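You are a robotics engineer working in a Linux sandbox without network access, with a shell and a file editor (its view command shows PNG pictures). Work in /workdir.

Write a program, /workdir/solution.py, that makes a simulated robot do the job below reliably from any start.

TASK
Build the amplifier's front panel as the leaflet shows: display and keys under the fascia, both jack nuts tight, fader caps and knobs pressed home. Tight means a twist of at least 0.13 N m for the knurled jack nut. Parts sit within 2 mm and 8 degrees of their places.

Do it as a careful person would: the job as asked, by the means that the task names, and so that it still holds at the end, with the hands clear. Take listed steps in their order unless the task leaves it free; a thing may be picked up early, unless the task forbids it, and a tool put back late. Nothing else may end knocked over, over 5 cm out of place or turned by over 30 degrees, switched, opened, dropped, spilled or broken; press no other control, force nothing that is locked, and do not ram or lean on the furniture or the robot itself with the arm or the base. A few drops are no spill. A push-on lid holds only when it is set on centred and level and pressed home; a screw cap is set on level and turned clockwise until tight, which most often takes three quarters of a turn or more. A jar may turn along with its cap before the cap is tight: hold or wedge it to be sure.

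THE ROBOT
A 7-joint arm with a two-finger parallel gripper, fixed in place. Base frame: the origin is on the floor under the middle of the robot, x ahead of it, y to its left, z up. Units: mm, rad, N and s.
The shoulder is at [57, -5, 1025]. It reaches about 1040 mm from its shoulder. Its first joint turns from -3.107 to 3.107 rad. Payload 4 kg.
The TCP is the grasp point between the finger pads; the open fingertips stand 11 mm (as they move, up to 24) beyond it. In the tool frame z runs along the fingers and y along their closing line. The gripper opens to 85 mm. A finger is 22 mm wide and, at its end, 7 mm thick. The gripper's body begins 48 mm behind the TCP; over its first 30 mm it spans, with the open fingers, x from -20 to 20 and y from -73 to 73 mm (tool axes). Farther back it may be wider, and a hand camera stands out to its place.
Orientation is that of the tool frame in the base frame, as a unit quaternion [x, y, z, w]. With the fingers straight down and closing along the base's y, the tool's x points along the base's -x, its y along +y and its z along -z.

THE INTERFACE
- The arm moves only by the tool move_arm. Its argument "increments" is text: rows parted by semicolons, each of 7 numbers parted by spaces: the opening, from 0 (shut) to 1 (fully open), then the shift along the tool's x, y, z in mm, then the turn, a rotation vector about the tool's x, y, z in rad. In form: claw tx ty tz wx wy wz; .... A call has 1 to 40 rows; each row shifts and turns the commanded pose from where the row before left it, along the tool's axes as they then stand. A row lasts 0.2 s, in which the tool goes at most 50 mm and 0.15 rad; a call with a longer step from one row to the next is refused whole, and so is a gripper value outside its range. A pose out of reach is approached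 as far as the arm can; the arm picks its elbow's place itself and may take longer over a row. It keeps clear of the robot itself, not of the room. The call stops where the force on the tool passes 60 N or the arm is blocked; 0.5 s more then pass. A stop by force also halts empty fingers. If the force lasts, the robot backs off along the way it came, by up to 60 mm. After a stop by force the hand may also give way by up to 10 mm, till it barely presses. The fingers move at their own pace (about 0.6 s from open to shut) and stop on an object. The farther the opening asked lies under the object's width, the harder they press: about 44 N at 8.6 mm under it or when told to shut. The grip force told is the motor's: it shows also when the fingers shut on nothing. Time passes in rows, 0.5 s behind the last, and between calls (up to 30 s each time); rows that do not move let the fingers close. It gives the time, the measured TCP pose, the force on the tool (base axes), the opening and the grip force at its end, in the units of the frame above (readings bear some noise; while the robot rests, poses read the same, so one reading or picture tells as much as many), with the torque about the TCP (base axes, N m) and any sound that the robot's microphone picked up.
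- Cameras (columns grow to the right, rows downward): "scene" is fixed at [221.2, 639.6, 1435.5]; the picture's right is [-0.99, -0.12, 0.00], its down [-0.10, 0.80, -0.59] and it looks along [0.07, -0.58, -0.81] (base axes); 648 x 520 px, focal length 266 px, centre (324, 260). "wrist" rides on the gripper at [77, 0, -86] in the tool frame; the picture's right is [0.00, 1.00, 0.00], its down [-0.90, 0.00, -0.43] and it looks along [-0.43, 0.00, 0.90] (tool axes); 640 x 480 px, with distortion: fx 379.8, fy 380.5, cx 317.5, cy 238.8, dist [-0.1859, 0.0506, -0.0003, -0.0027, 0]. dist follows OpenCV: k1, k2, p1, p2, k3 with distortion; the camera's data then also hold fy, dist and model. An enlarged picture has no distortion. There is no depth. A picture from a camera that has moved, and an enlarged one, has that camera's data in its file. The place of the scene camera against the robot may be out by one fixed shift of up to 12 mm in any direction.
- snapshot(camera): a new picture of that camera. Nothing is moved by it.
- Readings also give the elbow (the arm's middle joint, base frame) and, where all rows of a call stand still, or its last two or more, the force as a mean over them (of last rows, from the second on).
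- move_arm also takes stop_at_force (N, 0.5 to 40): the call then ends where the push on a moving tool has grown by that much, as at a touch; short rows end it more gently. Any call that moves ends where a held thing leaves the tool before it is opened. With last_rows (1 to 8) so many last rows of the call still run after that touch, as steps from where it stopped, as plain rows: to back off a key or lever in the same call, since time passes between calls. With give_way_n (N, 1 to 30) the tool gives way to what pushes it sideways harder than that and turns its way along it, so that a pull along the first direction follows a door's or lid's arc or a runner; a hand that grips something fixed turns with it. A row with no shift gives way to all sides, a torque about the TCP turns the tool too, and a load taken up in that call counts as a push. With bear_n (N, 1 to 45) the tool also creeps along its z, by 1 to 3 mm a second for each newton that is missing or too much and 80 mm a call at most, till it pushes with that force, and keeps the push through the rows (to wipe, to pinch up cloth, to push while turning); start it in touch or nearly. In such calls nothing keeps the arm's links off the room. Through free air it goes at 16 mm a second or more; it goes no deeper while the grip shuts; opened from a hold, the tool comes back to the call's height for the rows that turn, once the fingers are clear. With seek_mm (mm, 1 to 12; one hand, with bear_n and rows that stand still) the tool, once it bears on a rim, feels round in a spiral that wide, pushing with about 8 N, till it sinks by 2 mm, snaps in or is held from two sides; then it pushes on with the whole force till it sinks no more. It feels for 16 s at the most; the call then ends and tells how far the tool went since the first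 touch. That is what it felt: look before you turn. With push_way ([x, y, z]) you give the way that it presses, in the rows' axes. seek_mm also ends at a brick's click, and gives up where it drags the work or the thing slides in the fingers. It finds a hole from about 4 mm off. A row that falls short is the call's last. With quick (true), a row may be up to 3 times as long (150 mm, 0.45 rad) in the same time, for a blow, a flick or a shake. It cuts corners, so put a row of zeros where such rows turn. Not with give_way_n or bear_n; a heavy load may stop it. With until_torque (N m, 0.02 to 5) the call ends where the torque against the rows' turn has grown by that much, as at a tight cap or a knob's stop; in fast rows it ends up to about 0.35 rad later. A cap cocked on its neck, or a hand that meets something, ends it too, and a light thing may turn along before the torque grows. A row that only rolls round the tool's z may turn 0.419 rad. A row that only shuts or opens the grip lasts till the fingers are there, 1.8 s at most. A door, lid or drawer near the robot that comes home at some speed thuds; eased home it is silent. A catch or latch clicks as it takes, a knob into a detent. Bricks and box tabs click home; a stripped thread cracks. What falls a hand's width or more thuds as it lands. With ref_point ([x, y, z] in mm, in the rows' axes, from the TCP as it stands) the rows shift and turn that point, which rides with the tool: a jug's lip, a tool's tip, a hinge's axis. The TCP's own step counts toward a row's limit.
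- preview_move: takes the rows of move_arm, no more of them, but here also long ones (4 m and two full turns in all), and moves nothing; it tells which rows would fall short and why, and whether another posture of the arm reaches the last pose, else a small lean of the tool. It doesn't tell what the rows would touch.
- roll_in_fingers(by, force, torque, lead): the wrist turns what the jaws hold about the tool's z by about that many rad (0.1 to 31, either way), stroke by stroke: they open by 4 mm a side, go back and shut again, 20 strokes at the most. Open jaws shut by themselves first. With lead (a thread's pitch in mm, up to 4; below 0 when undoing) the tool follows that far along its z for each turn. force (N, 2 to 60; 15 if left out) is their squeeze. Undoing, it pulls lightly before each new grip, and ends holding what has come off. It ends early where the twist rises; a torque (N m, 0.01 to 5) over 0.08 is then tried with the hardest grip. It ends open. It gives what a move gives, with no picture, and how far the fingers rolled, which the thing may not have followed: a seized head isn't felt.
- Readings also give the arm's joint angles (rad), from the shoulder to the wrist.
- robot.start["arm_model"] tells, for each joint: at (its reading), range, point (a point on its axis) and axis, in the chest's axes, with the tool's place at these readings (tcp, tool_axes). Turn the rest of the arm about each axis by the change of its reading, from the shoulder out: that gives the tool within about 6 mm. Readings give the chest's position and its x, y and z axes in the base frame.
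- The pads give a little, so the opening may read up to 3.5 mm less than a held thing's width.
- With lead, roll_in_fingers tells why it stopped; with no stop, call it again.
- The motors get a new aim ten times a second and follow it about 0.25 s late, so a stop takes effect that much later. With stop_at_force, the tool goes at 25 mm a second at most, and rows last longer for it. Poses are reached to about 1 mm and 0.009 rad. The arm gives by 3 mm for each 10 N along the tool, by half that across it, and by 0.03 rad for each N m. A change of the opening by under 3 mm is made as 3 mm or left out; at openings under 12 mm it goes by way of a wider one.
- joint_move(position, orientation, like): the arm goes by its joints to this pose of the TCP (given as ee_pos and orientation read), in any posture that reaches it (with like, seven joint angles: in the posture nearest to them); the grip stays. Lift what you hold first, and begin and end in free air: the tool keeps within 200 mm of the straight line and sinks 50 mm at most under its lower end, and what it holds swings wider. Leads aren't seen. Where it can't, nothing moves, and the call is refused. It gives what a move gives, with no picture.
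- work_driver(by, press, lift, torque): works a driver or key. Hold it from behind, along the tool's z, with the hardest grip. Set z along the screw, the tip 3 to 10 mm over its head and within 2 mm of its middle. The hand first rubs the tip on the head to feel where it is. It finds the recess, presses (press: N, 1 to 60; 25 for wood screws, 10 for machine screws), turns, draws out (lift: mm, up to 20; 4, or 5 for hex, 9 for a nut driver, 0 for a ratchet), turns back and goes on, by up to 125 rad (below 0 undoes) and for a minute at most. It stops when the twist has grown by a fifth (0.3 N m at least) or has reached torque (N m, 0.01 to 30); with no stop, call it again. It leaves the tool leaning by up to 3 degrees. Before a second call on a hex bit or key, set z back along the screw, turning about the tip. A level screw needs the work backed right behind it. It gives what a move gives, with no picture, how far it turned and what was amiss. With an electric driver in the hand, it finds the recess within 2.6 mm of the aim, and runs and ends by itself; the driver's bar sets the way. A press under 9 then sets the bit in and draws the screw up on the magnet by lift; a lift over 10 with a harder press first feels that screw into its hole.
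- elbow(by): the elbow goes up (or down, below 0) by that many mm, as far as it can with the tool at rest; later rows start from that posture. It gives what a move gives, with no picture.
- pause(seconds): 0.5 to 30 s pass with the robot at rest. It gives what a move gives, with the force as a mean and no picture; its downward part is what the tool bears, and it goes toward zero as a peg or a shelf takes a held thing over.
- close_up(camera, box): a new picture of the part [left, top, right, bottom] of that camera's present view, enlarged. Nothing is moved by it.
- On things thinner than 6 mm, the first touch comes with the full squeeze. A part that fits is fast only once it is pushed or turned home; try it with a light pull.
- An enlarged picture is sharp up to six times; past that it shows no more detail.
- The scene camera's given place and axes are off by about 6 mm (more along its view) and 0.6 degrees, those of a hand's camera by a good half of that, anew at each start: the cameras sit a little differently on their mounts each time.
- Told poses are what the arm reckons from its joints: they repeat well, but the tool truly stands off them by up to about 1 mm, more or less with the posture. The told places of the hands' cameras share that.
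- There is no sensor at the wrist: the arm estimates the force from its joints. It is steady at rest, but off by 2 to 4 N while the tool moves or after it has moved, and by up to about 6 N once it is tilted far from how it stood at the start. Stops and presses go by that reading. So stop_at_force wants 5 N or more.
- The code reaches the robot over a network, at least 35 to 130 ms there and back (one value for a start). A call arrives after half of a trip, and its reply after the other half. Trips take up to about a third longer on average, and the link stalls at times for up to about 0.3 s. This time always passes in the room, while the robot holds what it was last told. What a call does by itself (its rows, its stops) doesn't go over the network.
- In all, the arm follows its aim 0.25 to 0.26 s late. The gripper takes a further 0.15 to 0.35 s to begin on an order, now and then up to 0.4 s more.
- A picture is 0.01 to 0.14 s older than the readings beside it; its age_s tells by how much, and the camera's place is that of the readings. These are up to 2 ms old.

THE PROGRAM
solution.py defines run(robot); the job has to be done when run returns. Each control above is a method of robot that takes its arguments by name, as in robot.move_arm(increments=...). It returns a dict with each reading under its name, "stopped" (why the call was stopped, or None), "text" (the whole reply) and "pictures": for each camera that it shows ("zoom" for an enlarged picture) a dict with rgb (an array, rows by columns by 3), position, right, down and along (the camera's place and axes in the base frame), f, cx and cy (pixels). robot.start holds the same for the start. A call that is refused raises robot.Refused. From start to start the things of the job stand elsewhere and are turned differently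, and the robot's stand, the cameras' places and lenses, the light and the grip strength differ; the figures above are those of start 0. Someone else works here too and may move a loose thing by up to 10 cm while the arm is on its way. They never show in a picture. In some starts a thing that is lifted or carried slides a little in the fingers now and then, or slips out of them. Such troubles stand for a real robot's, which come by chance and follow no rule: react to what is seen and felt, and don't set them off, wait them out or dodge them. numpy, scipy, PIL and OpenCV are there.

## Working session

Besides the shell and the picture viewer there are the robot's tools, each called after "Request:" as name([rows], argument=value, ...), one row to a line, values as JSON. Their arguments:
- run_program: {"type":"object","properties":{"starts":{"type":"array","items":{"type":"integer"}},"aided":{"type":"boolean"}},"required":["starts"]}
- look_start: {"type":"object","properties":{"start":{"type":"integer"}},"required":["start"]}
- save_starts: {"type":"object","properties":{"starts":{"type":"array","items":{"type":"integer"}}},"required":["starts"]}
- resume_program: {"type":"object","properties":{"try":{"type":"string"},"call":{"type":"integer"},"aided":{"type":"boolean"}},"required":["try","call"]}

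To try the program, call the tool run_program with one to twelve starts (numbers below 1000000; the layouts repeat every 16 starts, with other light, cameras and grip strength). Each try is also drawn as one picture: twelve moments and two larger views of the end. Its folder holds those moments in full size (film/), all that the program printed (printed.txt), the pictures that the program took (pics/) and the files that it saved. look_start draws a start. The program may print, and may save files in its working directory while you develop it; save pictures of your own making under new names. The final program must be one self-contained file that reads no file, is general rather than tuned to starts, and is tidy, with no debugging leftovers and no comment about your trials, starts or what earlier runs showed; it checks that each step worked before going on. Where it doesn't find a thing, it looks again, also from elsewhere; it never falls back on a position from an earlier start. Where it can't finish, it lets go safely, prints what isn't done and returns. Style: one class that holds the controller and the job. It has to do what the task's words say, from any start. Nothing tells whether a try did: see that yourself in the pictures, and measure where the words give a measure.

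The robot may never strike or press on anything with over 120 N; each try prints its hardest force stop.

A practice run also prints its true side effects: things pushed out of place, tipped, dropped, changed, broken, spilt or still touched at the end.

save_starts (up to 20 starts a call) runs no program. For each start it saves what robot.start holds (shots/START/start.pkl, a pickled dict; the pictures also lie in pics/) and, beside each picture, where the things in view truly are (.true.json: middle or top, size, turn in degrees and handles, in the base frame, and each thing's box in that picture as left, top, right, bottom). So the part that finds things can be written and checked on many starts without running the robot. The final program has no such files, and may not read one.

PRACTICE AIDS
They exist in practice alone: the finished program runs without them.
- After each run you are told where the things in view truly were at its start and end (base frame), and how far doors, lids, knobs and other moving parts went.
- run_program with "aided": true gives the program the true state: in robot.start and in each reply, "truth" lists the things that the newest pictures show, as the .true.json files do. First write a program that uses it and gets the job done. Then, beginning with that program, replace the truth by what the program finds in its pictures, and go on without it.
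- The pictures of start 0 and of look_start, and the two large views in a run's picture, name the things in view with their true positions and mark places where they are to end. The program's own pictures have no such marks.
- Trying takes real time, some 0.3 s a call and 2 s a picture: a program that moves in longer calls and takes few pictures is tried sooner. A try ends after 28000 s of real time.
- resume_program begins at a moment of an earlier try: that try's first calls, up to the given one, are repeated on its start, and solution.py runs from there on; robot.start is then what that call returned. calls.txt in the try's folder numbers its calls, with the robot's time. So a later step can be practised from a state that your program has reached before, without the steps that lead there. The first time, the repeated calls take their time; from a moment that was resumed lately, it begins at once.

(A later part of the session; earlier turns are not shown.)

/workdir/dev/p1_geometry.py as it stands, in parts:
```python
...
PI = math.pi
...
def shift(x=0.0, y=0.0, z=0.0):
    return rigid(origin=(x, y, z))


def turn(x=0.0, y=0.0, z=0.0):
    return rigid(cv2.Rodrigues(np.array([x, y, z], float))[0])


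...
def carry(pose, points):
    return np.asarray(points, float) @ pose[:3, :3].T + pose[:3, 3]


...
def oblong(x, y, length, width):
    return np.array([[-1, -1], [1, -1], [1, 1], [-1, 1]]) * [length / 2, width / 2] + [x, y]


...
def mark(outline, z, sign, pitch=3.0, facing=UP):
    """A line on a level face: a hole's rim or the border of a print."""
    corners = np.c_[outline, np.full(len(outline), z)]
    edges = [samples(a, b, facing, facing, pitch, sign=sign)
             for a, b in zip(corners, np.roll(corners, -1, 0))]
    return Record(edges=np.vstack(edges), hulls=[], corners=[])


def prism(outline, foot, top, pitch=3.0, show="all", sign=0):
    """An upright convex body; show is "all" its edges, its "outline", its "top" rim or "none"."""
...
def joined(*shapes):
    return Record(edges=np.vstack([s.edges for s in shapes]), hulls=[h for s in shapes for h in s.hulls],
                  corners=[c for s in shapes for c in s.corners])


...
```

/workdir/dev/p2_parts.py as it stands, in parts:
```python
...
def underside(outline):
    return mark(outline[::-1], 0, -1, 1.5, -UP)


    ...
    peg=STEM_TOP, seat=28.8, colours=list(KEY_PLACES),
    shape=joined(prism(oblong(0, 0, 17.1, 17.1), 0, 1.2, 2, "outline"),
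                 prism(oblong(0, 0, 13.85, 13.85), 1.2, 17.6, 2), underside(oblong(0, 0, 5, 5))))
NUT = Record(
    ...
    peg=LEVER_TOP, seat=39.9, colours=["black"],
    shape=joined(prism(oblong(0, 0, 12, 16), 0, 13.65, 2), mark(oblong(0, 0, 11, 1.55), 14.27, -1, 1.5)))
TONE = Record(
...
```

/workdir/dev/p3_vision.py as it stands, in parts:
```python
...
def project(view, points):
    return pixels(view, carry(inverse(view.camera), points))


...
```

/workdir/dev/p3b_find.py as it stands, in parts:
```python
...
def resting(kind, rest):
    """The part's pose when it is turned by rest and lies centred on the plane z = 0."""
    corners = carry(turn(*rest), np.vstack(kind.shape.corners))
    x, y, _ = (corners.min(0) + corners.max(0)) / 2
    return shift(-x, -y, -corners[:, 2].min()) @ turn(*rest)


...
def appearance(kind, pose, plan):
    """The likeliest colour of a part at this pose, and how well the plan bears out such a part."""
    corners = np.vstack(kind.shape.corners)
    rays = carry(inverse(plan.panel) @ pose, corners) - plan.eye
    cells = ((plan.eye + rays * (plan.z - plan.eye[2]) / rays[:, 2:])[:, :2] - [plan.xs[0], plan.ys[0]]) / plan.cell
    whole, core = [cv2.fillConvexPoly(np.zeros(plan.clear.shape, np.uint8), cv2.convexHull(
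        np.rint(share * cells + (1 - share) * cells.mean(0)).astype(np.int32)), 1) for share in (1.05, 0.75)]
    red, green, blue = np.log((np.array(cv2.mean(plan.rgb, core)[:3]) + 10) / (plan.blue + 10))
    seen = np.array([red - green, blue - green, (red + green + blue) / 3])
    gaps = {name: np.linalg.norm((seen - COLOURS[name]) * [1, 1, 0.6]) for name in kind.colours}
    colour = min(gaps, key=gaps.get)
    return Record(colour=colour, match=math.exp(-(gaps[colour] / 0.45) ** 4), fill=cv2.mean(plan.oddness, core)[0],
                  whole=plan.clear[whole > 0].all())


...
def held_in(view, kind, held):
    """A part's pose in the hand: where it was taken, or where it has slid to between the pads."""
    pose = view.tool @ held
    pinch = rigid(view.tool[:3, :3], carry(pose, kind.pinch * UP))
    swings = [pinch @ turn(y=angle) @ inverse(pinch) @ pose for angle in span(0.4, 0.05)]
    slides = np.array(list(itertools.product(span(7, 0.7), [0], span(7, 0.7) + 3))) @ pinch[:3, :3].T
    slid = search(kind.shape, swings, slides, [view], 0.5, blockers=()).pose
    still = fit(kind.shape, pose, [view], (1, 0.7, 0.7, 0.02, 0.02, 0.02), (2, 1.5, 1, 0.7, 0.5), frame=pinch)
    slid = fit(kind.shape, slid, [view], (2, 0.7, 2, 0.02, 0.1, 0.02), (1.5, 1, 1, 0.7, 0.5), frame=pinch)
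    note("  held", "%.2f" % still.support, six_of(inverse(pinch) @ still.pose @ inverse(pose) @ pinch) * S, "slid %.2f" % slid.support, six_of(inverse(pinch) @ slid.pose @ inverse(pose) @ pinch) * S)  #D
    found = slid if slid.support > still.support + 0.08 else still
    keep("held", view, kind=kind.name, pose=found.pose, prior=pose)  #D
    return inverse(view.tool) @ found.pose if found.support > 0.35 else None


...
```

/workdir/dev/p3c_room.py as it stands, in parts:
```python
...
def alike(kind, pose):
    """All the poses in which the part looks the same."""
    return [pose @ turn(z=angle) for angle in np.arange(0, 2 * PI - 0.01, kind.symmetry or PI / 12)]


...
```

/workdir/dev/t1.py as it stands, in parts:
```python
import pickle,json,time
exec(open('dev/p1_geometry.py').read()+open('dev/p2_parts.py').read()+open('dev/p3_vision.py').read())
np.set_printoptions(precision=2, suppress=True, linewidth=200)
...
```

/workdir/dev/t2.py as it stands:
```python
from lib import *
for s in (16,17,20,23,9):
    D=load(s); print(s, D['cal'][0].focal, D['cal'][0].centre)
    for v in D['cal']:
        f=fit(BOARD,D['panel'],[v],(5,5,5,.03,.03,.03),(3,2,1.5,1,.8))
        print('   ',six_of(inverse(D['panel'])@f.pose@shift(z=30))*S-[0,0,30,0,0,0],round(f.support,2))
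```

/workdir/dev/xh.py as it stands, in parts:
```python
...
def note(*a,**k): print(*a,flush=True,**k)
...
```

```bash
cd /workdir; cat dev/p5_job.py
```

```text
    # ------------------------------------------------------------ finding the parts

    def covers(self):
        """The hulls of the big things on the bench."""
        hulls = moved(prism(oblong(0, 0, 340, 108), 0, 40).hulls + prism(oblong(-243, -218, 94, 40), 0, 11).hulls, self.panel)
        if self.fascia is not None:
            hulls += moved(prism(oblong(0, 0, 326, 94), 0, 8).hulls + FASCIA.hulls, self.fascia)
        return hulls + self.mounted_hulls(self.panel)

    def mounted_hulls(self, panel):
        return [hull for kind, seat in self.mounted for hull in moved(kind.shape.hulls, panel @ seat)]

    def take_stock(self, view, thorough=False):
        """Bring the list of loose parts up to date with a wide view."""
        plan = plan_of(view, self.panel, self.covers())
        seen = things_in(view, plan, thorough)
        self.loose = seen + [thing for thing in self.loose if not appearance(thing.kind, thing.pose, plan).whole
                             and not any(overlap(thing, other) for other in seen)]
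        return plan

    def survey(self, effort=0):
        """Look over the whole bench; each effort looks from elsewhere."""
        self.claw = 1.0
        views = []
        for x, y in ((0, -60), (260, -20), (260, -225), (0, -245), (-260, -225), (-260, -20)):
            self.travel(self.viewpoint(carry(self.panel, (x, y, 0)), 300 - 15 * effort,
                                       -PI / 2 + 0.25 * (0, 0, 1, -1)[effort], (0.15, 0.3)[effort % 2]))
            views.append(self.look())
            keep("survey", views[-1])  #D
        if not self.covered:
            found = fascia_in(views, rough_fascia(views, self.panel))
            note("fascia %.2f" % found.support, self.show(found.pose))  #D
            self.fascia = found.pose if found.support > 0.5 else None
        if not self.mounted:
            self.display = rough_display(views, self.panel)
        for view in views:
            self.take_stock(view, effort > 0)
        note("stock", self.stock())  #D

    def inspect(self, guess):
        """Look closely at a guessed part and at its neighbours; gives the parts that are truly there."""
        point = middle_of(guess)
        self.claw = 1.0
        self.travel(self.viewpoint(point, 215, rise=0.0))
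        view = self.look()
        keep("wide", view)  #D
        plan = self.take_stock(view)
        guesses = [guess] + [thing for thing in self.loose if np.linalg.norm(middle_of(thing) - point) < 50]
        things = []
        for index, guess in enumerate(guesses):
            if not any(overlap(guess, thing) for thing in things):
                self.loose = [thing for thing in self.loose if not overlap(guess, thing)]
                view = self.look(middle_of(guess), 75)
                thing = identify(guess, view, plan)
                keep("close", view, **(dict(kind=thing.kind.name, pose=thing.pose) if thing else {}))  #D
                if thing and not any(overlap(thing, other) for other in things):
                    things.append(thing)
        self.loose += things
        return things

    def find_small(self, kind, colour):
        """Inspect the likeliest places for a part, until it is found."""
        tried = []
        for _ in range(5):
            guesses = [thing for thing in self.loose if not any(overlap(thing, other) for other in tried)
                       and thing.colour == colour]
            if not guesses:
                break
            tried.append(max(guesses, key=lambda thing: thing.merit + (thing.kind is kind)))
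            for thing in self.inspect(tried[-1]):
                if thing.kind is kind and thing.colour == colour:
                    return thing
        return None

    def find_display(self):
        middle = carry(self.display, DISPLAY.middle * UP)
        self.claw = 1.0
        views = []
        for pitch, roll in ((-0.1, 0.35), (-0.1, -0.35), (0.65, 0)):
            self.travel(self.viewpoint(middle, 230, pitch=pitch, roll=roll))
            views.append(self.look(middle, 140))
        found = display_in(views, self.display)
        note("display %.2f" % found.support, self.show(found.pose))  #D
        for view in views: keep("display", view, kind="display", pose=found.pose, guess=self.display)  #D
        if found.support < 0.55:
            return None
        thing = Record(kind=DISPLAY, colour="black", pose=found.pose)
        self.loose = [other for other in self.loose if not overlap(thing, other)]
        return thing

    def find(self, kind, colour):
        for effort in range(4):
            if effort:
                self.survey(effort)
            thing = self.find_display() if kind is DISPLAY else self.find_small(kind, colour)
            if thing:
                return thing
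        raise RuntimeError(f"no {colour} {kind.name} was found")

    def panel_in(self, view, blockers=()):
        """The panel frame as a view shows it; measured there, the errors of arm and camera cancel."""
        found = fit(COVERED_BOARD if self.covered else BOARD, self.panel, [view], (1.5, 1.5, 1, 0.003, 0.003, 0.003),
                    (3, 2, 1.5, 1, 0.7), self.mounted_hulls(self.panel) + list(blockers))
        note("  panel %.2f" % found.support, found.count, six_of(inverse(self.panel) @ found.pose) * S)  #D
        keep("panel", view, **{"covered" if self.covered else "board": found.pose})  #D
        return found.pose if found.support > 0.5 else self.panel

    # ------------------------------------------------------------ taking and setting down

    def room(self, apart=None, fascia=True):
        bodies = [(thing.kind.shape, thing.pose) for thing in self.loose if apart is None or not overlap(thing, apart)]
        bodies += [(kind.shape, self.panel @ seat) for kind, seat in self.mounted]
        return height_map(self.panel, bodies + ([(FASCIA, self.fascia)] if fascia and self.fascia is not None else []))

    def awkwardness(self, room, tool, openings):
        """The cost of a pose of the hand; infinite if it is out of reach or touches something."""
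        strain = self.strain(tool) if abs(tool[2, 1]) < 0.4 else np.inf
        return strain if strain == np.inf else strain + 2 * abs(tool[2, 1]) + crowding(room, tool, openings)

    def cheapest(self, room, poses, grasp, gap):
        """The least cost of a grasp at any of a thing's poses, and that pose."""
        costs = [self.awkwardness(room, pose @ grasp.tool, (grasp.width, grasp.width + gap)) for pose in poses]
        return min(costs), poses[int(np.argmin(costs))]

    def plan(self, room, starts, goals, grasps):
        """The best grasp that takes a thing from one of the starts to one of the goals, if any."""
        grasps = list(grasps)
        fingers = np.array([grasp.tool[:3, 2] for grasp in grasps]).reshape(-1, 3)
        first, last = [np.arccos((-fingers @ np.array(poses)[:, 2, :3].T).max(1).clip(-1, 1)) for poses in (starts, goals)]
        bounds = first + 2 * last + [grasp.cost for grasp in grasps]
        best = Record(cost=np.inf)
        for index in np.argsort(bounds):
            if bounds[index] > min(best.cost, 5):
                break
            grasp = grasps[index]
            taking, start = self.cheapest(room, starts, grasp, TAKE_GAP)
            if taking < np.inf:
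                leaving, goal = self.cheapest(room, goals, grasp, RELEASE_GAP)
                if grasp.cost + taking + 2 * leaving < best.cost:
                    best = Record(cost=grasp.cost + taking + 2 * leaving, grasp=grasp, start=start, goal=goal)
        return best if best.cost < np.inf else None

    @property
    def holding(self):
        return self.load is not None and self.reading["width"] > 0.6 * self.load.width

    def grip(self, tool, grasp):
        """Go down to a pose and shut the fingers; true if they hold something of the right width."""
        self.settle(shift(z=22) @ tool)
        if not self.move(tool, stride=4, stop_at_force=10):
            return False
        self.set_opening(0)
        drift = six_of(inverse(tool) @ self.tool) * [1, 0, 1, 0, 1, 0]
        note("  grip", self.reading["width"], drift * S, self.reading["force"])  #D
        if abs(self.reading["width"] - grasp.width) > 2.5:
            self.set_opening(grasp.width + TAKE_GAP)
            return False
        self.load = Record(width=grasp.width, held=inverse(grasp.tool @ motion(drift)))
        return True

    def take(self, thing, plan):
        """Take a part, if it still lies where it was seen."""
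        grasp = plan.grasp
        self.claw = min(1.0, (grasp.width + TAKE_GAP) / FULL_OPENING)
        self.travel(shift(z=32) @ plan.start @ grasp.tool)
        view = self.look(middle_of(thing), 2 * max(thing.kind.size) + 20)
        found = refit(thing, view, 1.0)
        change = found.pose @ inverse(thing.pose)
        note("  take %.2f" % found.support, carry(change, middle_of(thing)) - middle_of(thing))  #D
        keep("take", view, kind=thing.kind.name, pose=found.pose)  #D
        if found.support < 0.45 or not self.grip(change @ plan.start @ grasp.tool, grasp):
            return False
        self.loose = [other for other in self.loose if not overlap(thing, other)]
        self.load.kind, self.load.colour = thing.kind, thing.colour
        self.move(shift(z=25) @ self.aim, stride=12)
        return self.holding

    def bring(self, goal):
        """Carry the held part to a pose and see how it sits in the hand; true if it is still there."""
        kind = self.load.kind
        tool = goal @ inverse(self.load.held)
        if np.linalg.norm((tool - self.aim)[:2, 3]) < 10:
            self.move(tool)
        else:
            self.travel(tool)
        if self.holding:
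            middle = carry(self.tool @ self.load.held, kind.middle * UP)
            held = held_in(self.look(middle, max(kind.size) + 38, self.reading["width"]), kind, self.load.held)
            self.load.held = self.load.held if held is None else held
        return self.holding

    def push(self, line, limit, floor):
        """Lower the tool toward a pose, giving way sideways, until a snap, a force or a height over the pose."""
        trace = []  #D
        while True:
            force = np.array(self.reading["force"]) - self.unloaded
            miss = (line - self.tool)[:3, 3]
            trace.append("%.1f,%.1f,%.1f F%.0f,%.0f,%.0f" % (*-miss @ self.panel[:3, :3], *force @ self.panel[:3, :3]) + "!" * self.snapped)  #D
            if self.snapped or force[2] > limit or -miss[2] < floor or (line - self.aim)[2, 3] > limit + 10:
                break
            if force[2] < 5:
                step = shift(*0.6 * miss[:2], -2)
            else:
                step = shift(*(force - force.clip(-2, 2))[:2] / 3, -min(4, 1.5 + (limit - force[2]) / 2))
            if not self.follow(self.path(self.aim, step @ self.aim, 2)):
                break
        note("  push", " | ".join(trace))  #D
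        return (self.tool - line)[2, 3]

    def ease(self):
        """Take the push off what the hand rests on."""
        self.follow(self.path(self.aim, self.tool, 8))

    def release(self):
        self.ease()
        self.set_opening(self.reading["width"] + RELEASE_GAP)
        self.load = None
        self.move(shift(z=32) @ self.aim, stride=10)

    def hover(self, pose):
        """Come to rest at a pose, ready to push from there."""
        self.settle(pose)
        self.unloaded = np.array(self.reading["force"])
        self.snapped = False

    def set_down(self, goal):
        """Put the held part on the bench, at a pose."""
        load = self.load
        if self.bring(shift(z=25) @ goal):
            self.hover(shift(z=3) @ goal @ inverse(load.held))
            self.push(goal @ inverse(load.held), 4, -1.5)
            self.release()
            self.remember(load.kind, load.colour, goal)

    def remember(self, kind, colour, pose):
        if kind is DISPLAY:
            self.display = shift(*carry(pose, kind.middle * UP) - kind.middle * UP) @ turn(z=heading(pose))
        else:
            self.loose.append(Record(kind=kind, colour=colour, pose=pose, merit=1.0))

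    def bench_poses(self, room, kind, rest):
        """Poses in which a part may be put down on the job board."""
        return [self.panel @ shift(*spot) @ turn(z=yaw) @ resting(kind, rest)
                for spot in free_spots(room, 6) for yaw in np.arange(0, 2 * PI, PI / 6)]

    def turn_over(self, thing, goals):
        """Lay a part down again: so that it can then be brought to a goal or, failing that, on its side."""
        kind, room, grasps = thing.kind, self.room(thing), list(grasps_of(thing.kind))
        fitting = [grasp for grasp in grasps if self.cheapest(room, goals, grasp, RELEASE_GAP)[0] < 1.5]
        upright = [(0.74, 0, 0), (-0.74, 0, 0)] if kind is DISPLAY else [UPRIGHT]
        choices = [[pose for pose in self.bench_poses(room, kind, rest) if self.plan(room, [pose], goals, fitting)]
                   for rest in upright]
        for poses in (choices, [self.bench_poses(room, kind, rest) for rest in kind.rests if rest != ON_HEAD]):
            plans = [self.plan(room, alike(kind, thing.pose), alike_poses, grasps) for alike_poses in poses if alike_poses]
            if any(plans):
                plan = min(filter(None, plans), key=lambda plan: plan.cost)
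                self.tell(plan)  #D
                if self.take(thing, plan):
                    self.set_down(plan.goal)
                return
        raise RuntimeError(f"the {kind.name} lies where the hand cannot take it")

    def put_away(self):
        """Put whatever the hand still holds on the bench."""
        if self.holding:
            room, load = self.room(), self.load
            goals = [goal for rest in [UPRIGHT] + load.kind.rests for goal in self.bench_poses(room, load.kind, rest)]
            self.set_down(min(goals, key=lambda goal: self.awkwardness(
                room, goal @ inverse(load.held), (load.width, load.width + RELEASE_GAP))))
        self.load = None

    # ------------------------------------------------------------ putting the parts on

    def insert(self, goal):
        """Lower the held part on to its peg, feeling round for it; gives the tool's pose with the part home."""
        kind = self.load.kind
        top = kind.peg - kind.seat
        ring = [(1.2 * math.cos(angle), 1.2 * math.sin(angle)) for angle in np.arange(6) * PI / 3]
        for offsets in ([(0, 0)], [(0, 0)] + ring, np.multiply(ring, 1.9)):
            if not self.bring(shift(z=top + 16) @ goal):
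                return None
            tool = goal @ inverse(self.load.held)
            view = self.look(carry(goal, top * UP), 220, self.reading["width"])
            panel = self.panel_in(view, moved(kind.shape.hulls, view.tool @ self.load.held))
            for offset in offsets:
                line = shift(*offset) @ panel @ inverse(self.panel) @ tool
                self.hover(shift(z=top + 2.5) @ line)
                if not self.holding:
                    return None
                if self.push(line, 20 if kind is DISPLAY else 9, top - 3.5) < top - (1.4 if kind is NUT else 2.2):
                    return line
                self.ease()
        return None

    def press_home(self, kind, seat):
        """Press on a part with the shut fingertips; true once it is home."""
        top = self.panel @ seat @ shift(z=kind.size[2])
        room = self.room()
        poses = [self.leaned_into_reach(top @ pointing_down(yaw) @ shift(z=-tip_reach(0)), top[:3, 3])
                 for yaw in np.arange(0, 2 * PI, PI / 4)]
        line = min(poses, key=lambda pose: self.awkwardness(room, shift(z=3) @ pose, (0,)))
        self.set_opening(0)
        self.travel(shift(z=16) @ line)
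        self.hover(shift(z=9) @ line)
        height = self.push(line, 50, -2)
        self.ease()
        self.move(shift(z=30) @ self.aim)
        return self.snapped or abs(height) < 0.7

    def height_over(self, kind, seat):
        """How high over its seat a part is seen, or None if it is not at its place."""
        self.claw = 1.0
        point = carry(self.panel @ seat, kind.middle * UP)
        self.travel(self.viewpoint(point, 190, pitch=-0.15, rise=0.0))
        view = self.look(point, 130)
        pose = self.panel_in(view, moved(kind.shape.hulls, self.panel @ seat)) @ seat
        rough = search(kind.shape, [pose], np.outer(np.arange(-1, 7, 0.4), UP), [view], 0.5).pose
        found = fit(kind.shape, rough, [view], (0.3, 0.3, 1, 0.01, 0.01, 0.02), (1, 0.7, 0.5), self.mounted_hulls(self.panel))
        note("  check %.2f" % found.support, six_of(inverse(pose) @ found.pose) * S)  #D
        keep("check", view, kind=kind.name, pose=found.pose)  #D
        return (found.pose - pose)[2, 3] if found.support > 0.3 else None

    def put_on(self, kind, colour, seat):
        """Fetch a part and set it on its peg; gives the tool's pose with the part home."""
        short = shift(z=3.5 if kind is DISPLAY else 0)
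        goals = alike(kind, self.panel @ seat @ short)
        for _ in range(8):
            thing = self.find(kind, colour)
            plan = self.plan(self.room(thing), alike(kind, thing.pose), goals, grasps_of(kind))
            self.tell(plan)  #D
            if plan is None:
                self.turn_over(thing, goals)
            elif self.take(thing, plan):
                line = self.insert(plan.goal @ inverse(short))
                if line is not None:
                    return line
            self.put_away()
        raise RuntimeError(f"the {kind.name} would not go on")

    def install(self, kind, colour, place):
        """Put on a part that snaps home."""
        seat = shift(*place, kind.seat)
        line = self.put_on(kind, colour, seat)
        if self.load.width < 40:
            self.push(line, 18 if kind is VOLUME else 30, -1.5)
        self.release()
        if not (self.snapped or self.press_home(kind, seat) or self.press_home(kind, seat)):
            raise RuntimeError(f"the {kind.name} did not snap home")
        self.height_over(kind, seat)
        self.mounted.append((kind, seat))

    # ------------------------------------------------------------ the nuts

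    def stroke_over(self, axis):
        """The longest clockwise swing of the hand round a nut that arm and room allow."""
        room, best = self.room(), Record(merit=0.0)
        for pitch in span(0.3, 0.03):
            poses = [shift(*axis, self.panel[2, 3] + NUT.seat + 7) @ pointing_down(yaw, pitch) @ shift(z=3.5 - tip_reach(18))
                     for yaw in np.arange(2 * PI, -PI, -0.12)]
            costs = np.array([self.awkwardness(room, pose, (18, 18 + RELEASE_GAP)) for pose in poses])
            for count in range(6, 21):
                for first in range(len(poses) - count):
                    merit = count / (1 + costs[first:first + count].mean() + 4 * abs(pitch))
                    if merit > best.merit:
                        best = Record(merit=merit, poses=poses[first:first + count])
        if not best.merit:
            raise RuntimeError("the hand has no room to turn the nut")
        note("  stroke", len(best.poses), "lean %.2f" % lean(best.poses[0] @ DOWN), "roll %.2f %.2f" % (self.roll_of(best.poses[0]), self.roll_of(best.poses[-1])))  #D
        return best.poses

    def tighten(self, axis):
        """Screw down the nut that rests on a jack, until it has twice borne the twist asked for."""
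        stroke = self.stroke_over(axis)
        self.set_opening(18 + TAKE_GAP)
        self.travel(shift(z=22) @ stroke[0])
        self.set_opening(18 + RELEASE_GAP + 1)
        turned, twists = 0.0, []
        while turned < 70 and sum(twist > TIGHT_TWIST for twist in twists[-3:]) < 2 and len(twists) < 100:
            rise = max(0.0, 4 - turned / (2 * PI))
            self.move(shift(z=rise) @ stroke[0], stride=5, swing=0.14)
            self.set_opening(0)
            start, width = self.tool, self.reading["width"]
            self.follow([shift(z=rise - 1.5 * (turned < 8)) @ pose for pose in stroke[1:]], until_torque=0.25)
            torque = self.reading["torque"][2]
            stopped = self.reading["stopped"], np.array(self.reading["force"])  #D
            turned += -heading(self.tool @ inverse(start))
            self.set_opening(18 + RELEASE_GAP + 1)
            twists.append(torque - self.reading["torque"][2])
            note("  %.1f rad w %.1f twist %.2f z %.1f" % (turned, width, twists[-1], (self.tool - stroke[0])[2, 3]), *stopped)  #D
            if width < 14:
                break
        self.move(shift(z=35) @ self.aim, stride=10)
        return sum(twist > TIGHT_TWIST for twist in twists[-3:]) >= 2

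    def install_nut(self, place):
        seat = shift(*place, NUT.seat)
        line = self.put_on(NUT, "brass", seat)
        axis = carry(self.tool @ self.load.held, 4 * UP)[:2]
        self.release()
        if not self.tighten(axis):
            raise RuntimeError("the nut did not come tight")
        self.height_over(NUT, seat)
        self.mounted.append((NUT, seat))

    # ------------------------------------------------------------ the fascia

    def fascia_near(self, pose, view, slack):
        found = fit(FASCIA, pose, [view], slack, (5, 4, 3, 2, 1.5, 1, 0.7), frame=view.tool)
        note("  fascia %.2f" % found.support, found.count, six_of(inverse(pose) @ found.pose) * S)  #D
        keep("fascia", view, fascia=found.pose)  #D
        return found.pose if found.support > 0.55 else None

    def carry_fascia(self, *poses):
        """Move the held fascia through poses and see how it sits in the hand; true if it is still there."""
        self.move(*[pose @ inverse(self.load.held) for pose in poses], stride=15, swing=0.08)
        if self.holding:
            view = self.look(opening=self.reading["width"])
            pose = self.fascia_near(view.tool @ self.load.held, view, (3, 1, 3, 0.02, 0.04, 0.02))
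            self.load.held = self.load.held if pose is None else inverse(view.tool) @ pose
        return self.holding

    def lay_fascia(self):
        """One try at taking the fascia by a handle and lowering it over the controls."""
        plan = self.plan(self.room(fascia=False), [self.fascia], [self.panel @ FASCIA_SEAT], fascia_grasps())
        self.tell(plan)  #D
        if plan is None:
            raise RuntimeError("the fascia lies where the hand cannot take it")
        tool = plan.grasp.tool
        self.claw = (8 + 2 * TAKE_GAP) / FULL_OPENING
        self.travel(shift(z=45) @ plan.goal @ tool)
        seat = self.panel_in(self.look()) @ FASCIA_SEAT
        self.travel(shift(z=50) @ self.fascia @ tool)
        start = self.fascia_near(self.fascia, self.look(), (2, 2, 1, 0.003, 0.003, 0.005))
        if start is None or not self.grip(start @ tool, plan.grasp):
            return
        level = seat[2, 3] + 45
        lifted = shift(z=level - start[2, 3]) @ start
        yaw = self.yaw_between(lifted @ tool, seat @ tool)
        turned = [shift(*lifted[:3, 3]) @ turn(z=heading(lifted) + yaw * share) for share in np.linspace(0, 1, 13)]
        if not (self.carry_fascia(lifted) and self.carry_fascia(*turned, shift(z=45) @ seat)):
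            return
        for _ in range(4):
            if not self.carry_fascia(shift(z=27) @ seat):
                return
            line = seat @ inverse(self.load.held)
            self.hover(shift(z=23) @ line)
            if self.push(line, 7, -2) < 2:
                break
            self.ease()
        self.release()

    def fascia_seated(self):
        self.claw = 1.0
        views = []
        for x, pitch in ((-90, -0.15), (90, 0.45)):
            self.travel(self.viewpoint(carry(self.panel, (x, 0, RAIL_TOP)), 190, pitch=pitch))
            views.append(self.look())
        seat = self.panel @ FASCIA_SEAT
        found = fit(FASCIA, seat, views, (2, 2, 4, 0.05, 0.03, 0.01), (5, 4, 3, 2, 1.5, 1, 0.7), self.mounted_hulls(self.panel))
        note("  seated %.2f" % found.support, six_of(inverse(seat) @ found.pose) * S)  #D
        for view in views: keep("seated", view, fascia=found.pose)  #D
        corners = np.c_[oblong(0, 0, 320, 88), np.zeros(4)]
        return found.support > 0.6 and np.abs(carry(found.pose, corners) - carry(seat, corners)).max() < 2.5

    def install_fascia(self):
        for effort in range(4):
            if effort:
                self.survey(effort)
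            if self.fascia is not None:
                self.lay_fascia()
                self.load = None
                if self.fascia_seated():
                    self.fascia, self.covered = self.panel @ FASCIA_SEAT, True
                    return
        raise RuntimeError("the fascia would not go on")

    # ------------------------------------------------------------ the job

    def steps(self):
        """The steps of the leaflet, in order."""
        step = functools.partial
        return ([("display", step(self.install, DISPLAY, "black", DISPLAY_PLACE))]
                + [(f"{colour} key", step(self.install, KEY, colour, place)) for colour, place in KEY_PLACES.items()]
                + [("fascia", self.install_fascia)]
                + [(f"nut {n}", step(self.install_nut, place)) for n, place in enumerate(JACK_PLACES, 1)]
                + [(f"fader cap {n}", step(self.install, FADER, "black", place)) for n, place in enumerate(FADER_PLACES, 1)]
                + [(f"{colour} tone knob", step(self.install, TONE, colour, place)) for colour, place in TONE_PLACES.items()]
                + [("volume knob", step(self.install, VOLUME, "silver", VOLUME_PLACE))])

    def withdraw(self):
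        if self.panel is not None:
            self.put_away()
            self.travel(self.viewpoint(carry(self.panel, (0, -20, 0)), 330))

    def build(self):
        left = self.steps()
        try:
            if self.panel is None:  #D
                self.prepare()  #D
            left = left[self.skip:]  #D
            #F self.find_panel()
            #F self.calibrate()
            #F self.survey()
            while left:
                self.checkpoint(left)  #D
                left[0][1]()
                del left[0]
        except (RuntimeError, self.robot.Refused) as trouble:
            print(f"Stopped: {trouble}. Not done: {', '.join(name for name, _ in left)}.")
        else:
            print("The front panel is built.")
        self.withdraw()
```

```bash
cd /workdir; cat dev/lib.py dev/show.py dev/t15.py dev/t9.py; echo ------; cat /tmp/t.py; echo ------; cat /tmp/t2.py; ls runs shots start0 start0/pics
```

```text
import pickle,json,time,glob,os
exec(compile(''.join(open(_f).read() for _f in sorted(glob.glob('/workdir/dev/p[0-9]*_*.py'))+['/workdir/dev/xh.py']),'all','exec'))
def keep(*a,**k): pass
np.set_printoptions(precision=2, suppress=True, linewidth=200)
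def fat(d):
    v=Record(**d); v.rgb=v.rgb.astype(np.float32); v.cache={}
    if v.hand and 'opening' not in d: v.hand=moved(finger_hulls(85,2),v.tool)
    return v
def load(s):
    D=pickle.load(open(f'/workdir/dev/sv/{s}.pkl','rb'))
    D['cal']=[fat(v) for v in D['cal']]; D['views']=[fat(v) for v in D['views']]; D['leaf']=fat(D['leaf']); return D
def draw(v,items,sc=1):
    im=cv2.resize(v.rgb.astype(np.uint8),None,fx=sc,fy=sc,interpolation=cv2.INTER_CUBIC)
    for shape,pose in items:
        e=visible_edges(shape,pose,v)
        for p in project(v,carry(pose,e[:,:3])):
            cv2.circle(im,(int(round((p[0]+.5)*sc*16-8)),int(round((p[1]+.5)*sc*16-8))),14,(255,0,255),-1,cv2.LINE_AA,4)
    return im
def save(f,im): cv2.imwrite(f,np.ascontiguousarray(im[...,::-1]).astype(np.uint8))
def tile(ims,cols,size=None):
    ims=[cv2.resize(np.asarray(i,np.uint8),size,interpolation=cv2.INTER_AREA) if size else np.asarray(i,np.uint8) for i in ims]
    ims+=[np.zeros_like(ims[0])]*(-len(ims)%cols)
    return np.vstack([np.hstack(ims[i:i+cols]) for i in range(0,len(ims),cols)])
S=np.array([1,1,1,1e3,1e3,1e3])

def fit_dims(make,theta,views,poses,prior=1.0,slack=(1,1,1,.004,.004,.02),reaches=(1.5,1,.7,.5,.5),blockers=None,verbose=True):
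    """poses: one per view, each free within slack"""
    theta=np.array(theta,float); th0=theta.copy(); slack=np.array(slack,float)+1e-9; X=np.zeros((len(views),6))
    for reach in reaches:
        sh=make(theta); M=[]
        for i,(v,P,x) in enumerate(zip(views,poses,X)):
            Q=P@motion(x*slack)
            ok=facing(sh.edges,carry(inverse(Q),v.camera[:3,3]))
            pts=carry(Q,sh.edges[:,:3])
            ok&=inside(v,project(v,pts),4)&~hidden(pts,v.camera[:3,3],moved(sh.hulls,Q)+v.hand+(blockers[i] if blockers else []))
            M.append((ok,match_edges(sh.edges[ok],Q,v,reach)))
        J=[]
        for j in range(len(theta)):
            for d in (1e-3,-1e-3):
                e=make(theta+d*np.eye(len(theta))[j]).edges
                if len(e)==len(sh.edges): break
            J.append((e[:,:3]-sh.edges[:,:3])/d)
        J=np.array(J); n=len(theta)
        def res(z):
            pts=sh.edges[:,:3]+np.tensordot(z[:n]-theta,J,1); out=[]
            for v,P,x,(ok,m) in zip(views,poses,z[n:].reshape(-1,6),M):
                out.append(((project(v,carry(P@motion(x*slack),pts[ok]))-m.target)*m.across).sum(1)/m.scale*np.sqrt(m.weight)/(.3*reach))
            o=np.concatenate(out); o=np.sign(o)*np.sqrt(np.log1p(o*o))
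            return np.concatenate([o,(z[:n]-th0)/prior,z[n:]])
        r=least_squares(res,np.r_[theta,X.ravel()],max_nfev=15)
        theta,X=r.x[:n],r.x[n:].reshape(-1,6)
    if verbose: print(theta,'median miss',np.median(abs(r.fun))*.3*reach)
    return theta,[P@motion(x*slack) for P,x in zip(poses,X)]

def rundir(r): return glob.glob(f'/workdir/runs/{r}' if '_' in r else f'/workdir/runs/{r}_*')[0]
def stream(f):
    out=[]
    with open(f,'rb') as h:
        while True:
            try: out.append(pickle.load(h))
            except EOFError: return out
def logof(r): return stream(rundir(r)+'/log.pkl')
def viewof(r,l):
    f=glob.glob(rundir(r)+'/pics/%03d_*.png'%l['view']['call'])[0]
    return Record(**l['view'],rgb=cv2.imread(f)[...,::-1].astype(np.float32),cache={})
def stateof(r,n): return revive(pickle.load(open(rundir(r)+'/state%d.pkl'%n,'rb')))
exec(open('/workdir/dev/lib.py').read())
import sys
r=sys.argv[1]; L=logof(r)
if len(sys.argv)==2: print(' '.join('%d:%s@%d'%(i,l['tag'],l['view']['call']) for i,l in enumerate(L))); sys.exit()
ims=[]
for i in sys.argv[2:]:
    if ':' in i: r,i=i.split(':'); L=logof(r)
    l=L[int(i)]; v=viewof(r,l); it=[]
    if 'pose' in l: it.append((KINDS[l['kind']].shape,l['pose']))
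    for k,sh in (('board',BOARD),('fascia',FASCIA),('covered',COVERED_BOARD)):
        if k in l: it.append((sh,l[k]))
    im=draw(v,it); cv2.putText(im,i+' '+l['tag'],(5,18),0,.6,(255,255,0),2)
    ims.append(cv2.resize(im,(640,480)))
save('/tmp/a.png',tile(ims,min(3,len(ims))))
exec(open('/workdir/dev/lib.py').read())
import sys
def bench(s):
    D=load(s); b=Dev.__new__(Dev); b.panel=D['panel']; b.shoulder=np.array([60,0,1024.8]); b.loose=[]; b.mounted=[]; b.covered=False
    b.fascia=fascia_in(D['views'],rough_fascia(D['views'],b.panel)).pose
    for v in D['views']: b.take_stock(v)
    return b,D
if __name__=='__main__':
  for s in map(int,sys.argv[1:]):
    b,D=bench(s); print('=====',s); t0=time.time()
    t={t['name']:t for t in D['truth']}['display module']
    d=Record(kind=DISPLAY,colour='black',pose=shift(*t['centre'])@turn(z=math.radians(t['yaw']))@turn(x=math.radians(t['tilt']))@shift(z=-8.5))
    b.loose=[o for o in b.loose if np.linalg.norm(middle_of(o)-middle_of(d))>40 and o.merit>.3]
    print('display',t['tilt'],b.show(d.pose)); goal=b.panel@shift(*DISPLAY_PLACE,DISPLAY.seat)
    p=b.plan(b.room(d),[d.pose],[goal],grasps_of(DISPLAY)) or print('raised') or b.plan(b.room(d),[d.pose],[shift(z=4)@goal],grasps_of(DISPLAY))
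    if not p:
        room=b.room(d); print(free_spots(room,6))
        for rest in [(0.74,0,0),(-.74,0,0)]+DISPLAY.rests: print(rest); b.plan(room,[d.pose],b.bench_poses(room,DISPLAY,rest),grasps_of(DISPLAY))
    print('t',round(time.time()-t0,1)); b.mounted=[(DISPLAY,shift(*DISPLAY_PLACE,DISPLAY.seat))]
    def go(kind,c,pl):
        c=[t for t in b.loose if t.kind is kind and t.colour==c]
        if c:
            t=max(c,key=lambda t:t.merit); print(kind.name[:3],end='')
            if not b.plan(b.room(t),alike(kind,t.pose),alike(kind,b.panel@shift(*pl,kind.seat)),grasps_of(kind)): print(' NONE')
            b.loose=[o for o in b.loose if o is not t]
        if kind is NUT: b.stroke_over(carry(b.panel,(*pl,0))[:2])
        b.mounted.append((kind,shift(*pl,kind.seat)))
    for c,pl in KEY_PLACES.items(): go(KEY,c,pl)
    print('fas',end=''); p=b.plan(b.room(fascia=False),[b.fascia],[b.panel@FASCIA_SEAT],fascia_grasps()); print(p and p.grasp.tool[:3,3]); b.fascia=b.panel@FASCIA_SEAT
    for pl in JACK_PLACES: go(NUT,'brass',pl)
    for pl in FADER_PLACES: go(FADER,'black',pl)
    for c,pl in TONE_PLACES.items(): go(TONE,c,pl)
    go(VOLUME,'silver',VOLUME_PLACE); print('t',round(time.time()-t0,1))
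exec(open('/workdir/dev/lib.py').read())
import sys
N={'display module':'display','knurled jack nut':'jack nut'}
for s in map(int,sys.argv[1:]):
    D=load(s); P=D['panel']; ims=[]
    f=[t for t in D['truth'] if t['name']=='fascia plate'][0]
    F=shift(*f['centre'][:2],749)@turn(z=math.radians(f['yaw']))
    covers=moved(prism(oblong(0,0,340,108),0,40).hulls,P)+moved(prism(oblong(-243,-218,94,40),0,11).hulls,P)+moved(prism(oblong(0,0,326,94),0,8).hulls,F)+moved(FASCIA.hulls,F)
    for v in D['views']:
        t0=time.time(); pl=plan_of(v,P,covers); T=things_in(v,pl); out=[]
        for t in T:
            m=middle_of(t); c=min(D['truth'],key=lambda q:np.linalg.norm(m-q['centre']))
            d=np.linalg.norm(m-c['centre']); good=N.get(c['name'],c['name'])==t.kind.name and d<5
            out.append(f"{'' if good else '**'}{t.colour[:3]}-{t.kind.name[:3]}{'' if lean(t.pose)<.1 else '/%d'%(lean(t.pose)*57.3)}:{t.merit:.2f}"+('' if good else f'({d:.0f})')) if not good or t.merit<.45 or lean(t.pose)>.1 or t.kind is DISPLAY else out.append('.')
        print(s,len(odd_spots(pl)),f'{time.time()-t0:.1f}s',' '.join(out))
------
__name__='x'
exec(open('/workdir/dev/t15.py').read())
for s,rolls in ((20,(.65,-.65)),(16,(PI,))):
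  b,D=bench(s)
  t={t['name']:t for t in D['truth']}['display module']
  for roll in rolls:
    d=Record(kind=DISPLAY,colour='black',pose=shift(*t['centre'])@turn(z=math.radians(t['yaw']))@turn(x=roll)@shift(z=-8.5))
    b.loose=[o for o in b.loose if np.linalg.norm(middle_of(o)-middle_of(d))>40 and o.merit>.3]
    goals=[b.panel@shift(*DISPLAY_PLACE,DISPLAY.seat+3.5)]
    b.take=lambda t,p:True
    def sd(g): d.pose=g if lean(g)<1.5 else g@turn(x=np.sign(g[2,1])*-.13)
    b.set_down=sd
    for k in range(4):
        t0=time.time(); p=b.plan(b.room(d),[d.pose],goals,grasps_of(DISPLAY)); b.tell(p)
        if p: break
        b.turn_over(d,goals); print(time.time()-t0,b.show(d.pose))
b,D=bench(21)
for kind,c,pl in ((KEY,'red',KEY_PLACES['red']),(NUT,'brass',JACK_PLACES[0]),(FADER,'black',FADER_PLACES[2]),(TONE,'red',TONE_PLACES['red']),(VOLUME,'silver',VOLUME_PLACE)):
  for rest in kind.rests:
    print(kind.name,rest); d=Record(kind=kind,colour=c,pose=b.panel@shift(200,-200)@turn(z=.7)@resting(kind,rest))
    b.loose=[o for o in b.loose if np.linalg.norm(middle_of(o)-middle_of(d))>40 and o.merit>.3]
    goals=alike(kind,b.panel@shift(*pl,kind.seat)); b.take=lambda t,p:True
    def sd(g): d.pose=g
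    b.set_down=sd
    for k in range(4):
        t0=time.time(); p=b.plan(b.room(d),alike(kind,d.pose),goals,grasps_of(kind)); b.tell(p)
        if p: break
        b.turn_over(d,goals); print(time.time()-t0,b.show(d.pose))
------
exec(open('/workdir/dev/lib.py').read())
for r in ('011','013'):
    L=pickle.load(open(rundir(r)+'/data.pkl','rb'))
    for l in L:
        if 'prior' in l and l['tag'] in KINDS:
            v=fat(l['view']); t0=time.time(); k=KINDS[l['tag']]; print(k.name,end='')
            held_in(v,k,inverse(v.tool)@l['prior'])
            held_in(v,k,shift(3,0,-3)@inverse(v.tool)@l['prior']@shift(z=k.pinch)@turn(y=0)@shift(z=-k.pinch))
print(time.time()-t0)
b=Dev.__new__(Dev); b.covered=True; b.mounted=[(KEY,shift(*p,KEY.seat)) for p in KEY_PLACES.values()]; b.panel=pickle.load(open('/workdir/runs/011_start21/state.pkl','rb'))['panel']
for l in L:
    if l['tag'] in('hover','end'):
        v=fat(l['view']); v.call=0; b.panel_in(v,moved(KINDS[l['kind']].shape.hulls,l['pose']) if 'pose' in l else ())
runs:
002_start1
003_start5
004_start5
005_start5
006_start5
007_start0
007_start5
008_start9
009_start16
009_start17
009_start18
009_start19
009_start20
009_start21
009_start22
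009_start23
010_start21
011_start21
012_start21
013_start21

shots:
0
1
10
11
12
13
14
15
2
3
4
5
6
7
8
9

start0:
pics

start0/pics:
000_scene.json
000_scene.png
000_wrist.json
000_wrist.png
```

```bash
cd /workdir; python - <<'E'
import re
p='dev/p2_parts.py'; s=open(p).read()
s=s.replace('''    shape=joined(prism(oblong(0, 0, 17.1, 17.1), 0, 1.2, 2, "outline"),
                 prism(oblong(0, 0, 13.85, 13.85), 1.2, 17.6, 2), underside(oblong(0, 0, 5, 5))))''','''    shape=joined(prism(oblong(0, 0, 17.2, 17.2), 0, 1.3, 2, "outline"),
                 prism(oblong(0, 0, 13.9, 13.9), 1.3, 6.9, 2, "top", 1),
                 prism(oblong(0, 0, 13, 13), 6.9, 18, 2), underside(oblong(0, 0, 5, 5))))''')
s=s.replace('''    shape=joined(prism(oblong(0, 0, 12, 16), 0, 13.65, 2), mark(oblong(0, 0, 11, 1.55), 14.27, -1, 1.5)))''','''    shape=joined(prism(oblong(0, 0, 11.9, 16), 0, 9.55, 2), prism(oblong(0, 0, 11.1, 15.25), 9.55, 14.1, 2, "outline"),
                 mark(oblong(0, 0, 11, 1.5), 14.29, -1, 1.5)))''')
open(p,'w').write(s)
p='dev/p5_job.py'; s=open(p).read()
s=s.replace('''        return [self.panel @ shift(*spot) @ turn(z=yaw) @ resting(kind, rest)
                for spot in free_spots(room, 6) for yaw in np.arange(0, 2 * PI, PI / 6)]''','''        ways = [resting(kind, rest)]
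        if rest[0] % PI:
            ways = [way for way in alike(kind, ways[0]) if abs(way[2, 0] * way[2, 1]) < 0.01]
        return [self.panel @ shift(*spot) @ turn(z=yaw) @ way
                for spot in free_spots(room, 6) for yaw in np.arange(0, 2 * PI, PI / 6) for way in ways]''')
open(p,'w').write(s)
E
(timeout 500 python /tmp/t2.py; timeout 280 python dev/t9.py 16 20 21) 2>&1 | cut -c1-200
```

```text
display  held 0.86 [ 0.28 -0.35  0.01 -0.14 -4.39  6.96] slid 0.84 [ 0.26 -0.35  0.07 -0.04 -6.67  7.08]
  held 0.54 [-0.97 -0.1   0.15  0.33 24.78  9.03] slid 0.83 [-2.69 -0.35  3.    0.66 -5.59  7.05]
key cap  held 0.90 [-0.99 -0.23 -0.25 -3.47 -3.71  2.23] slid 0.97 [-1.88 -0.18  1.11 -2.29  7.12  1.26]
  held 0.60 [0.74 0.18 0.2  1.02 1.85 0.71] slid 0.96 [-4.66 -0.21  3.77 -2.73  2.87  1.85]
key cap  held 0.96 [ 0.11 -0.23 -0.04 -1.77  4.13  1.28] slid 0.95 [ 0.7  -0.21 -0.97 -1.4   3.83  1.25]
  held 0.61 [-0.95 -0.05 -0.23 -0.22 -3.34  1.24] slid 0.78 [ -1.81  -0.21   2.01  -0.18 -54.22   1.76]
key cap  held 0.94 [ 0.16 -0.24 -0.02 -4.7   3.29  2.14] slid 0.73 [ 1.63 -0.3  -2.46 -2.54 -4.36 -0.04]
  held 0.75 [-0.89 -0.39 -0.25 -3.03 -3.47 -0.17] slid 0.94 [-2.58 -0.23  2.54 -3.36  6.84  2.21]
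key cap  held 0.65 [-0.27  0.09 -0.09 -0.3  -0.3   2.85] slid 0.57 [-0.78  0.02  0.61 -0.33 16.12  2.87]
  held 0.54 [-0.88  0.04 -0.23 -1.25 -1.17  1.03] slid 0.66 [ -0.38   0.06  -1.82  -0.27 -29.67   1.26]
key cap  held 0.92 [-0.69 -0.18 -0.2  -3.69  1.3   2.23] slid 0.93 [-0.59 -0.18 -0.38 -3.53  1.57  2.53]
  held 0.48 [-1.3  -0.34 -0.34 -2.13 -0.51 -1.01] slid 0.93 [-3.5  -0.18  2.5  -2.9  -1.54  2.68]
jack nut  held 0.67 [-0.42 -0.18 -0.13  0.08 -0.75  0.  ] slid 0.62 [ -0.68  -0.08  -0.94  -1.01 223.53   0.13]
  held 0.55 [-0.93 -0.21 -0.33 -1.   -1.87 -0.01] slid 0.60 [ -4.71  -0.19   3.76   1.59 178.06   0.72]
fader cap  held 0.77 [-0.34 -0.12 -0.07 -2.26  1.99  0.14] slid 0.88 [-3.09 -0.19  4.15  0.02 66.65  2.41]
  held 0.60 [-0.97  0.11 -0.29 -0.45  2.8  -1.1 ] slid 0.88 [-5.97 -0.19  6.97  0.44 64.6   2.86]
fader cap  held 0.88 [-0.48 -0.23 -0.15 -2.67 -0.68  4.94] slid 0.88 [-0.84 -0.23  0.39 -1.88  3.05  3.54]
  held 0.68 [-1.28 -0.31 -0.34 -0.18  2.27  1.44] slid 0.89 [-3.72 -0.23  3.2  -1.62  2.96  4.59]
tone knob  held 0.74 [ 0.14 -0.24  0.05 -2.25 -1.41  0.04] slid 0.74 [ -0.15  -0.26   0.02  -0.22 -31.07  -0.1 ]
  held 0.60 [-0.59  0.03 -0.17 -2.11  2.22  0.02] slid 0.72 [ -3.93  -0.26   4.32  -0.15 -22.12   0.85]
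volume knob  held 0.65 [ 0.2  -0.06  0.06 -0.29 -0.21 -0.28] slid 0.62 [-0.46 -0.06  0.79  0.82 33.33  0.18]
  held 0.55 [-0.18 -0.2   0.03  1.73  1.21  0.4 ] slid 0.68 [-2.42 -0.04  2.71  1.94 65.2   0.29]
0.13654875755310059
  panel 0.88 142 [-0.22 -0.55  0.5   0.11 -0.22 -1.26]
  panel 0.89 174 [ 0.38 -0.13  0.79 -0.57 -0.45 -0.31]
  panel 0.79 112 [ 0.14  0.9   0.2  -0.18  0.13  0.04]
  panel 0.69 53 [ 0.13  1.44  0.2  -0.33 -0.13 -0.02]
  panel 0.85 252 [ 0.86 -0.66  0.57  0.1  -1.55 -2.23]
  panel 0.84 284 [ 0.56 -0.05  0.6   0.15  0.59 -1.11]
  panel 0.68 182 [ 0.74  0.73 -0.02 -0.13 -0.86 -1.19]
  panel 0.72 210 [ 0.69  1.07  0.68 -0.19 -0.03 -0.49]
Traceback (most recent call last):
  File "/workdir/dev/t9.py", line 10, in <module>
    t0=time.time(); pl=plan_of(v,P,covers); T=things_in(v,pl); out=[]
                                              ~~~~~~~~~^^^^^^
TypeError: things_in() missing 1 required positional argument: 'thorough'
```

```bash
cd /workdir; python - <<'E'
p='dev/p3b_find.py'; s=open(p).read()
s=s.replace('''    found = slid if slid.support > still.support + 0.08 else still
''','''    corners = np.vstack(kind.shape.corners)
    gap = np.abs(project(view, carry(slid.pose, corners)) - project(view, carry(still.pose, corners))).max()
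    plain = gap > 0.012 * view.focal[0]
    found = slid if plain and slid.support > still.support + 0.08 else still
    note("  SLID") if found is slid else None  #D
''')
open(p,'w').write(s)
E
sed -i 's/things_in(v,pl)/things_in(v,pl,False)/' dev/t9.py
(timeout 200 python /tmp/t2.py | grep -c SLID; timeout 350 python dev/t9.py 16 20 21) 2>&1 | cut -c1-200
```

```text
1
16 19 0.5s . . . blu-ton:0.28
16 10 0.3s . . .
16 21 0.6s . . . . bla-fad:0.45 bla-fad:0.44 bra-jac:0.42 **bla-fad:0.27(27) **bla-fad:0.25(23)
16 44 1.0s . . . bla-fad:0.43 bra-jac:0.37 **gre-ton:0.37(0) whi-key:0.32 **bla-fad:0.21(20)
16 20 0.6s . . . . **red-ton:0.42(1) blu-key:0.30 **gre-ton:0.30(1)
16 16 0.5s . . . . . **bla-fad:0.33(27) **bla-fad:0.24(19) **blu-ton:0.15(15)
20 16 0.5s **sil-vol:0.78(78) **red-ton:0.53(82) . blu-ton:0.31
20 9 0.4s **red-ton:0.65(80) . . **blu-ton:0.16(15)
20 23 0.5s **red-ton:0.63(82) . . . bla-fad:0.45 bla-fad:0.45 bla-fad:0.42 **bla-fad:0.26(17) **bla-fad:0.23(29)
20 33 0.5s **red-ton:0.64(82) . . **gre-ton:0.38(1) whi-key:0.33 **blu-ton:0.31(15)
20 17 0.4s . . . . **red-ton:0.39(1) **gre-ton:0.30(1) blu-key:0.30
20 14 0.5s . . . . . **bla-fad:0.24(15) **blu-ton:0.17(17)
21 16 0.4s . . . blu-ton:0.41
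21 11 0.4s . . . **blu-ton:0.16(16)
21 11 0.5s . . . . . .
21 35 0.9s . . . whi-key:0.44 **gre-ton:0.41(1) bra-jac:0.41 **blu-ton:0.34(15)
21 24 1.0s . . . . **red-ton:0.46(1) blu-key:0.39 gre-key:0.36 **bla-fad:0.33(23) **bla-fad:0.28(5) **bla-fad:0.27(19)
21 11 0.4s . . . . . **blu-ton:0.19(16)
```

```bash
cd /workdir; timeout 560 python /tmp/t.py 2>&1 | cut -c1-170
```

```text
  no plan
  plan 0.47 66 lean 0.05 0.04 roll 0.34 0.05 tip [-0.   -3.86  9.9 ] to [  94.33 -160.5     0.7 ]
4.8123252391815186 [  94.33 -160.5     0.7    41.41  -11.1   -28.61]
  plan 2.02 66 lean 0.83 0.09 roll 0.06 0.22 tip [ 0.    0.   14.99] to [-74.   22.   28.4]
  plan 1.93 66 lean 0.39 0.26 roll 0.24 0.23 tip [ 0.    0.   14.93] to [-74.   22.   28.4]
  no plan
  plan 3.11 66 lean 0.61 0.83 roll -0.00 -0.11 tip [ 0.    0.   11.09] to [  65.55 -152.72   12.86]
4.973908185958862 [  65.55 -152.72   12.86   29.57  110.36  110.45]
  no plan
  plan 1.85 66 lean 0.35 0.48 roll -0.07 -0.76 tip [-0.   -3.76 12.22] to [  62.5  -149.33    0.7 ]
3.736168622970581 [  62.5  -149.33    0.7    25.43   44.05  113.57]
  plan 3.76 66 lean 0.65 0.09 roll 2.77 0.12 tip [-0.   -2.99 15.25] to [-74.   22.   28.4]
key cap (1.66, 0, 0)
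  plan 3.55 14 lean 1.05 0.61 roll 2.33 -1.08 tip [-2.46  0.   10.56] to [-124.    22.    28.8]
key cap (3.141592653589793, 0, 0)
  no plan
  plan 2.46 14 lean 0.96 0.52 roll -0.07 -0.37 tip [1.64 0.   7.85] to [  43.68 -139.56    8.68]
1.5966360569000244 [  43.68 -139.56    8.68  115.75   31.01 -105.86]
  plan 3.36 14 lean 1.14 0.52 roll -0.75 -1.14 tip [-3.2  0.   6. ] to [-124.    22.    28.8]
jack nut (1.5707963267948966, 0, 0)
  plan 3.15 18 lean 1.13 0.44 roll 2.42 -0.48 tip [-2.9   0.    0.15] to [-116.   -22.    38.8]
fader cap (1.5707963267948966, 0, 0)
  plan 3.25 12 lean 0.70 0.87 roll -1.16 0.40 tip [0.   0.   8.93] to [23.  13.  39.9]
fader cap (0, 1.5707963267948966, 0)
  plan 4.05 16 lean 0.52 1.05 roll -0.04 -1.81 tip [0.  0.  8.5] to [23.  13.  39.9]
fader cap (3.141592653589793, 0, 0)
  no plan
  plan 3.09 12 lean 0.87 0.70 roll 2.14 -0.71 tip [0.   0.   5.07] to [ -16.95 -145.      8.  ]
2.9254140853881836 [ -16.95 -145.      8.    -69.29  -69.29   69.29]
  plan 3.83 12 lean 1.05 0.52 roll -2.05 -2.72 tip [-0.  -2.2  1.4] to [23.  13.  39.9]
tone knob (1.5707963267948966, 0, 0)
  plan 3.14 18 lean 0.70 0.87 roll -1.16 0.54 tip [-1.53  0.    9.82] to [ 86. -22.  40.]
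tone knob (3.141592653589793, 0, 0)
  no plan
  plan 2.67 18 lean 0.96 0.61 roll -0.07 -0.47 tip [1.64 0.   9.21] to [ -74.77 -154.25    9.14]
5.771981477737427 [ -74.77 -154.25    9.14  110.41   29.58 -110.41]
  plan 3.42 18 lean 0.44 1.13 roll 2.11 0.43 tip [-3.63  0.    8.87] to [ 86. -22.  40.]
volume knob (1.5707963267948966, 0, 0)
  plan 2.56 32 lean 1.13 0.44 roll 2.43 -1.40 tip [2.54 0.   7.28] to [112.  19.  40.]
volume knob (3.141592653589793, 0, 0)
  no plan
  plan 2.47 32 lean 1.13 0.44 roll 0.19 -0.16 tip [6.71 0.   8.55] to [ 216.66 -197.     15.88]
3.492372512817383 [ 216.66 -197.     15.88  110.41   29.58 -110.41]
  plan 2.33 32 lean 1.13 0.44 roll -0.22 -1.40 tip [2.54 0.   7.28] to [112.  19.  40.]
```

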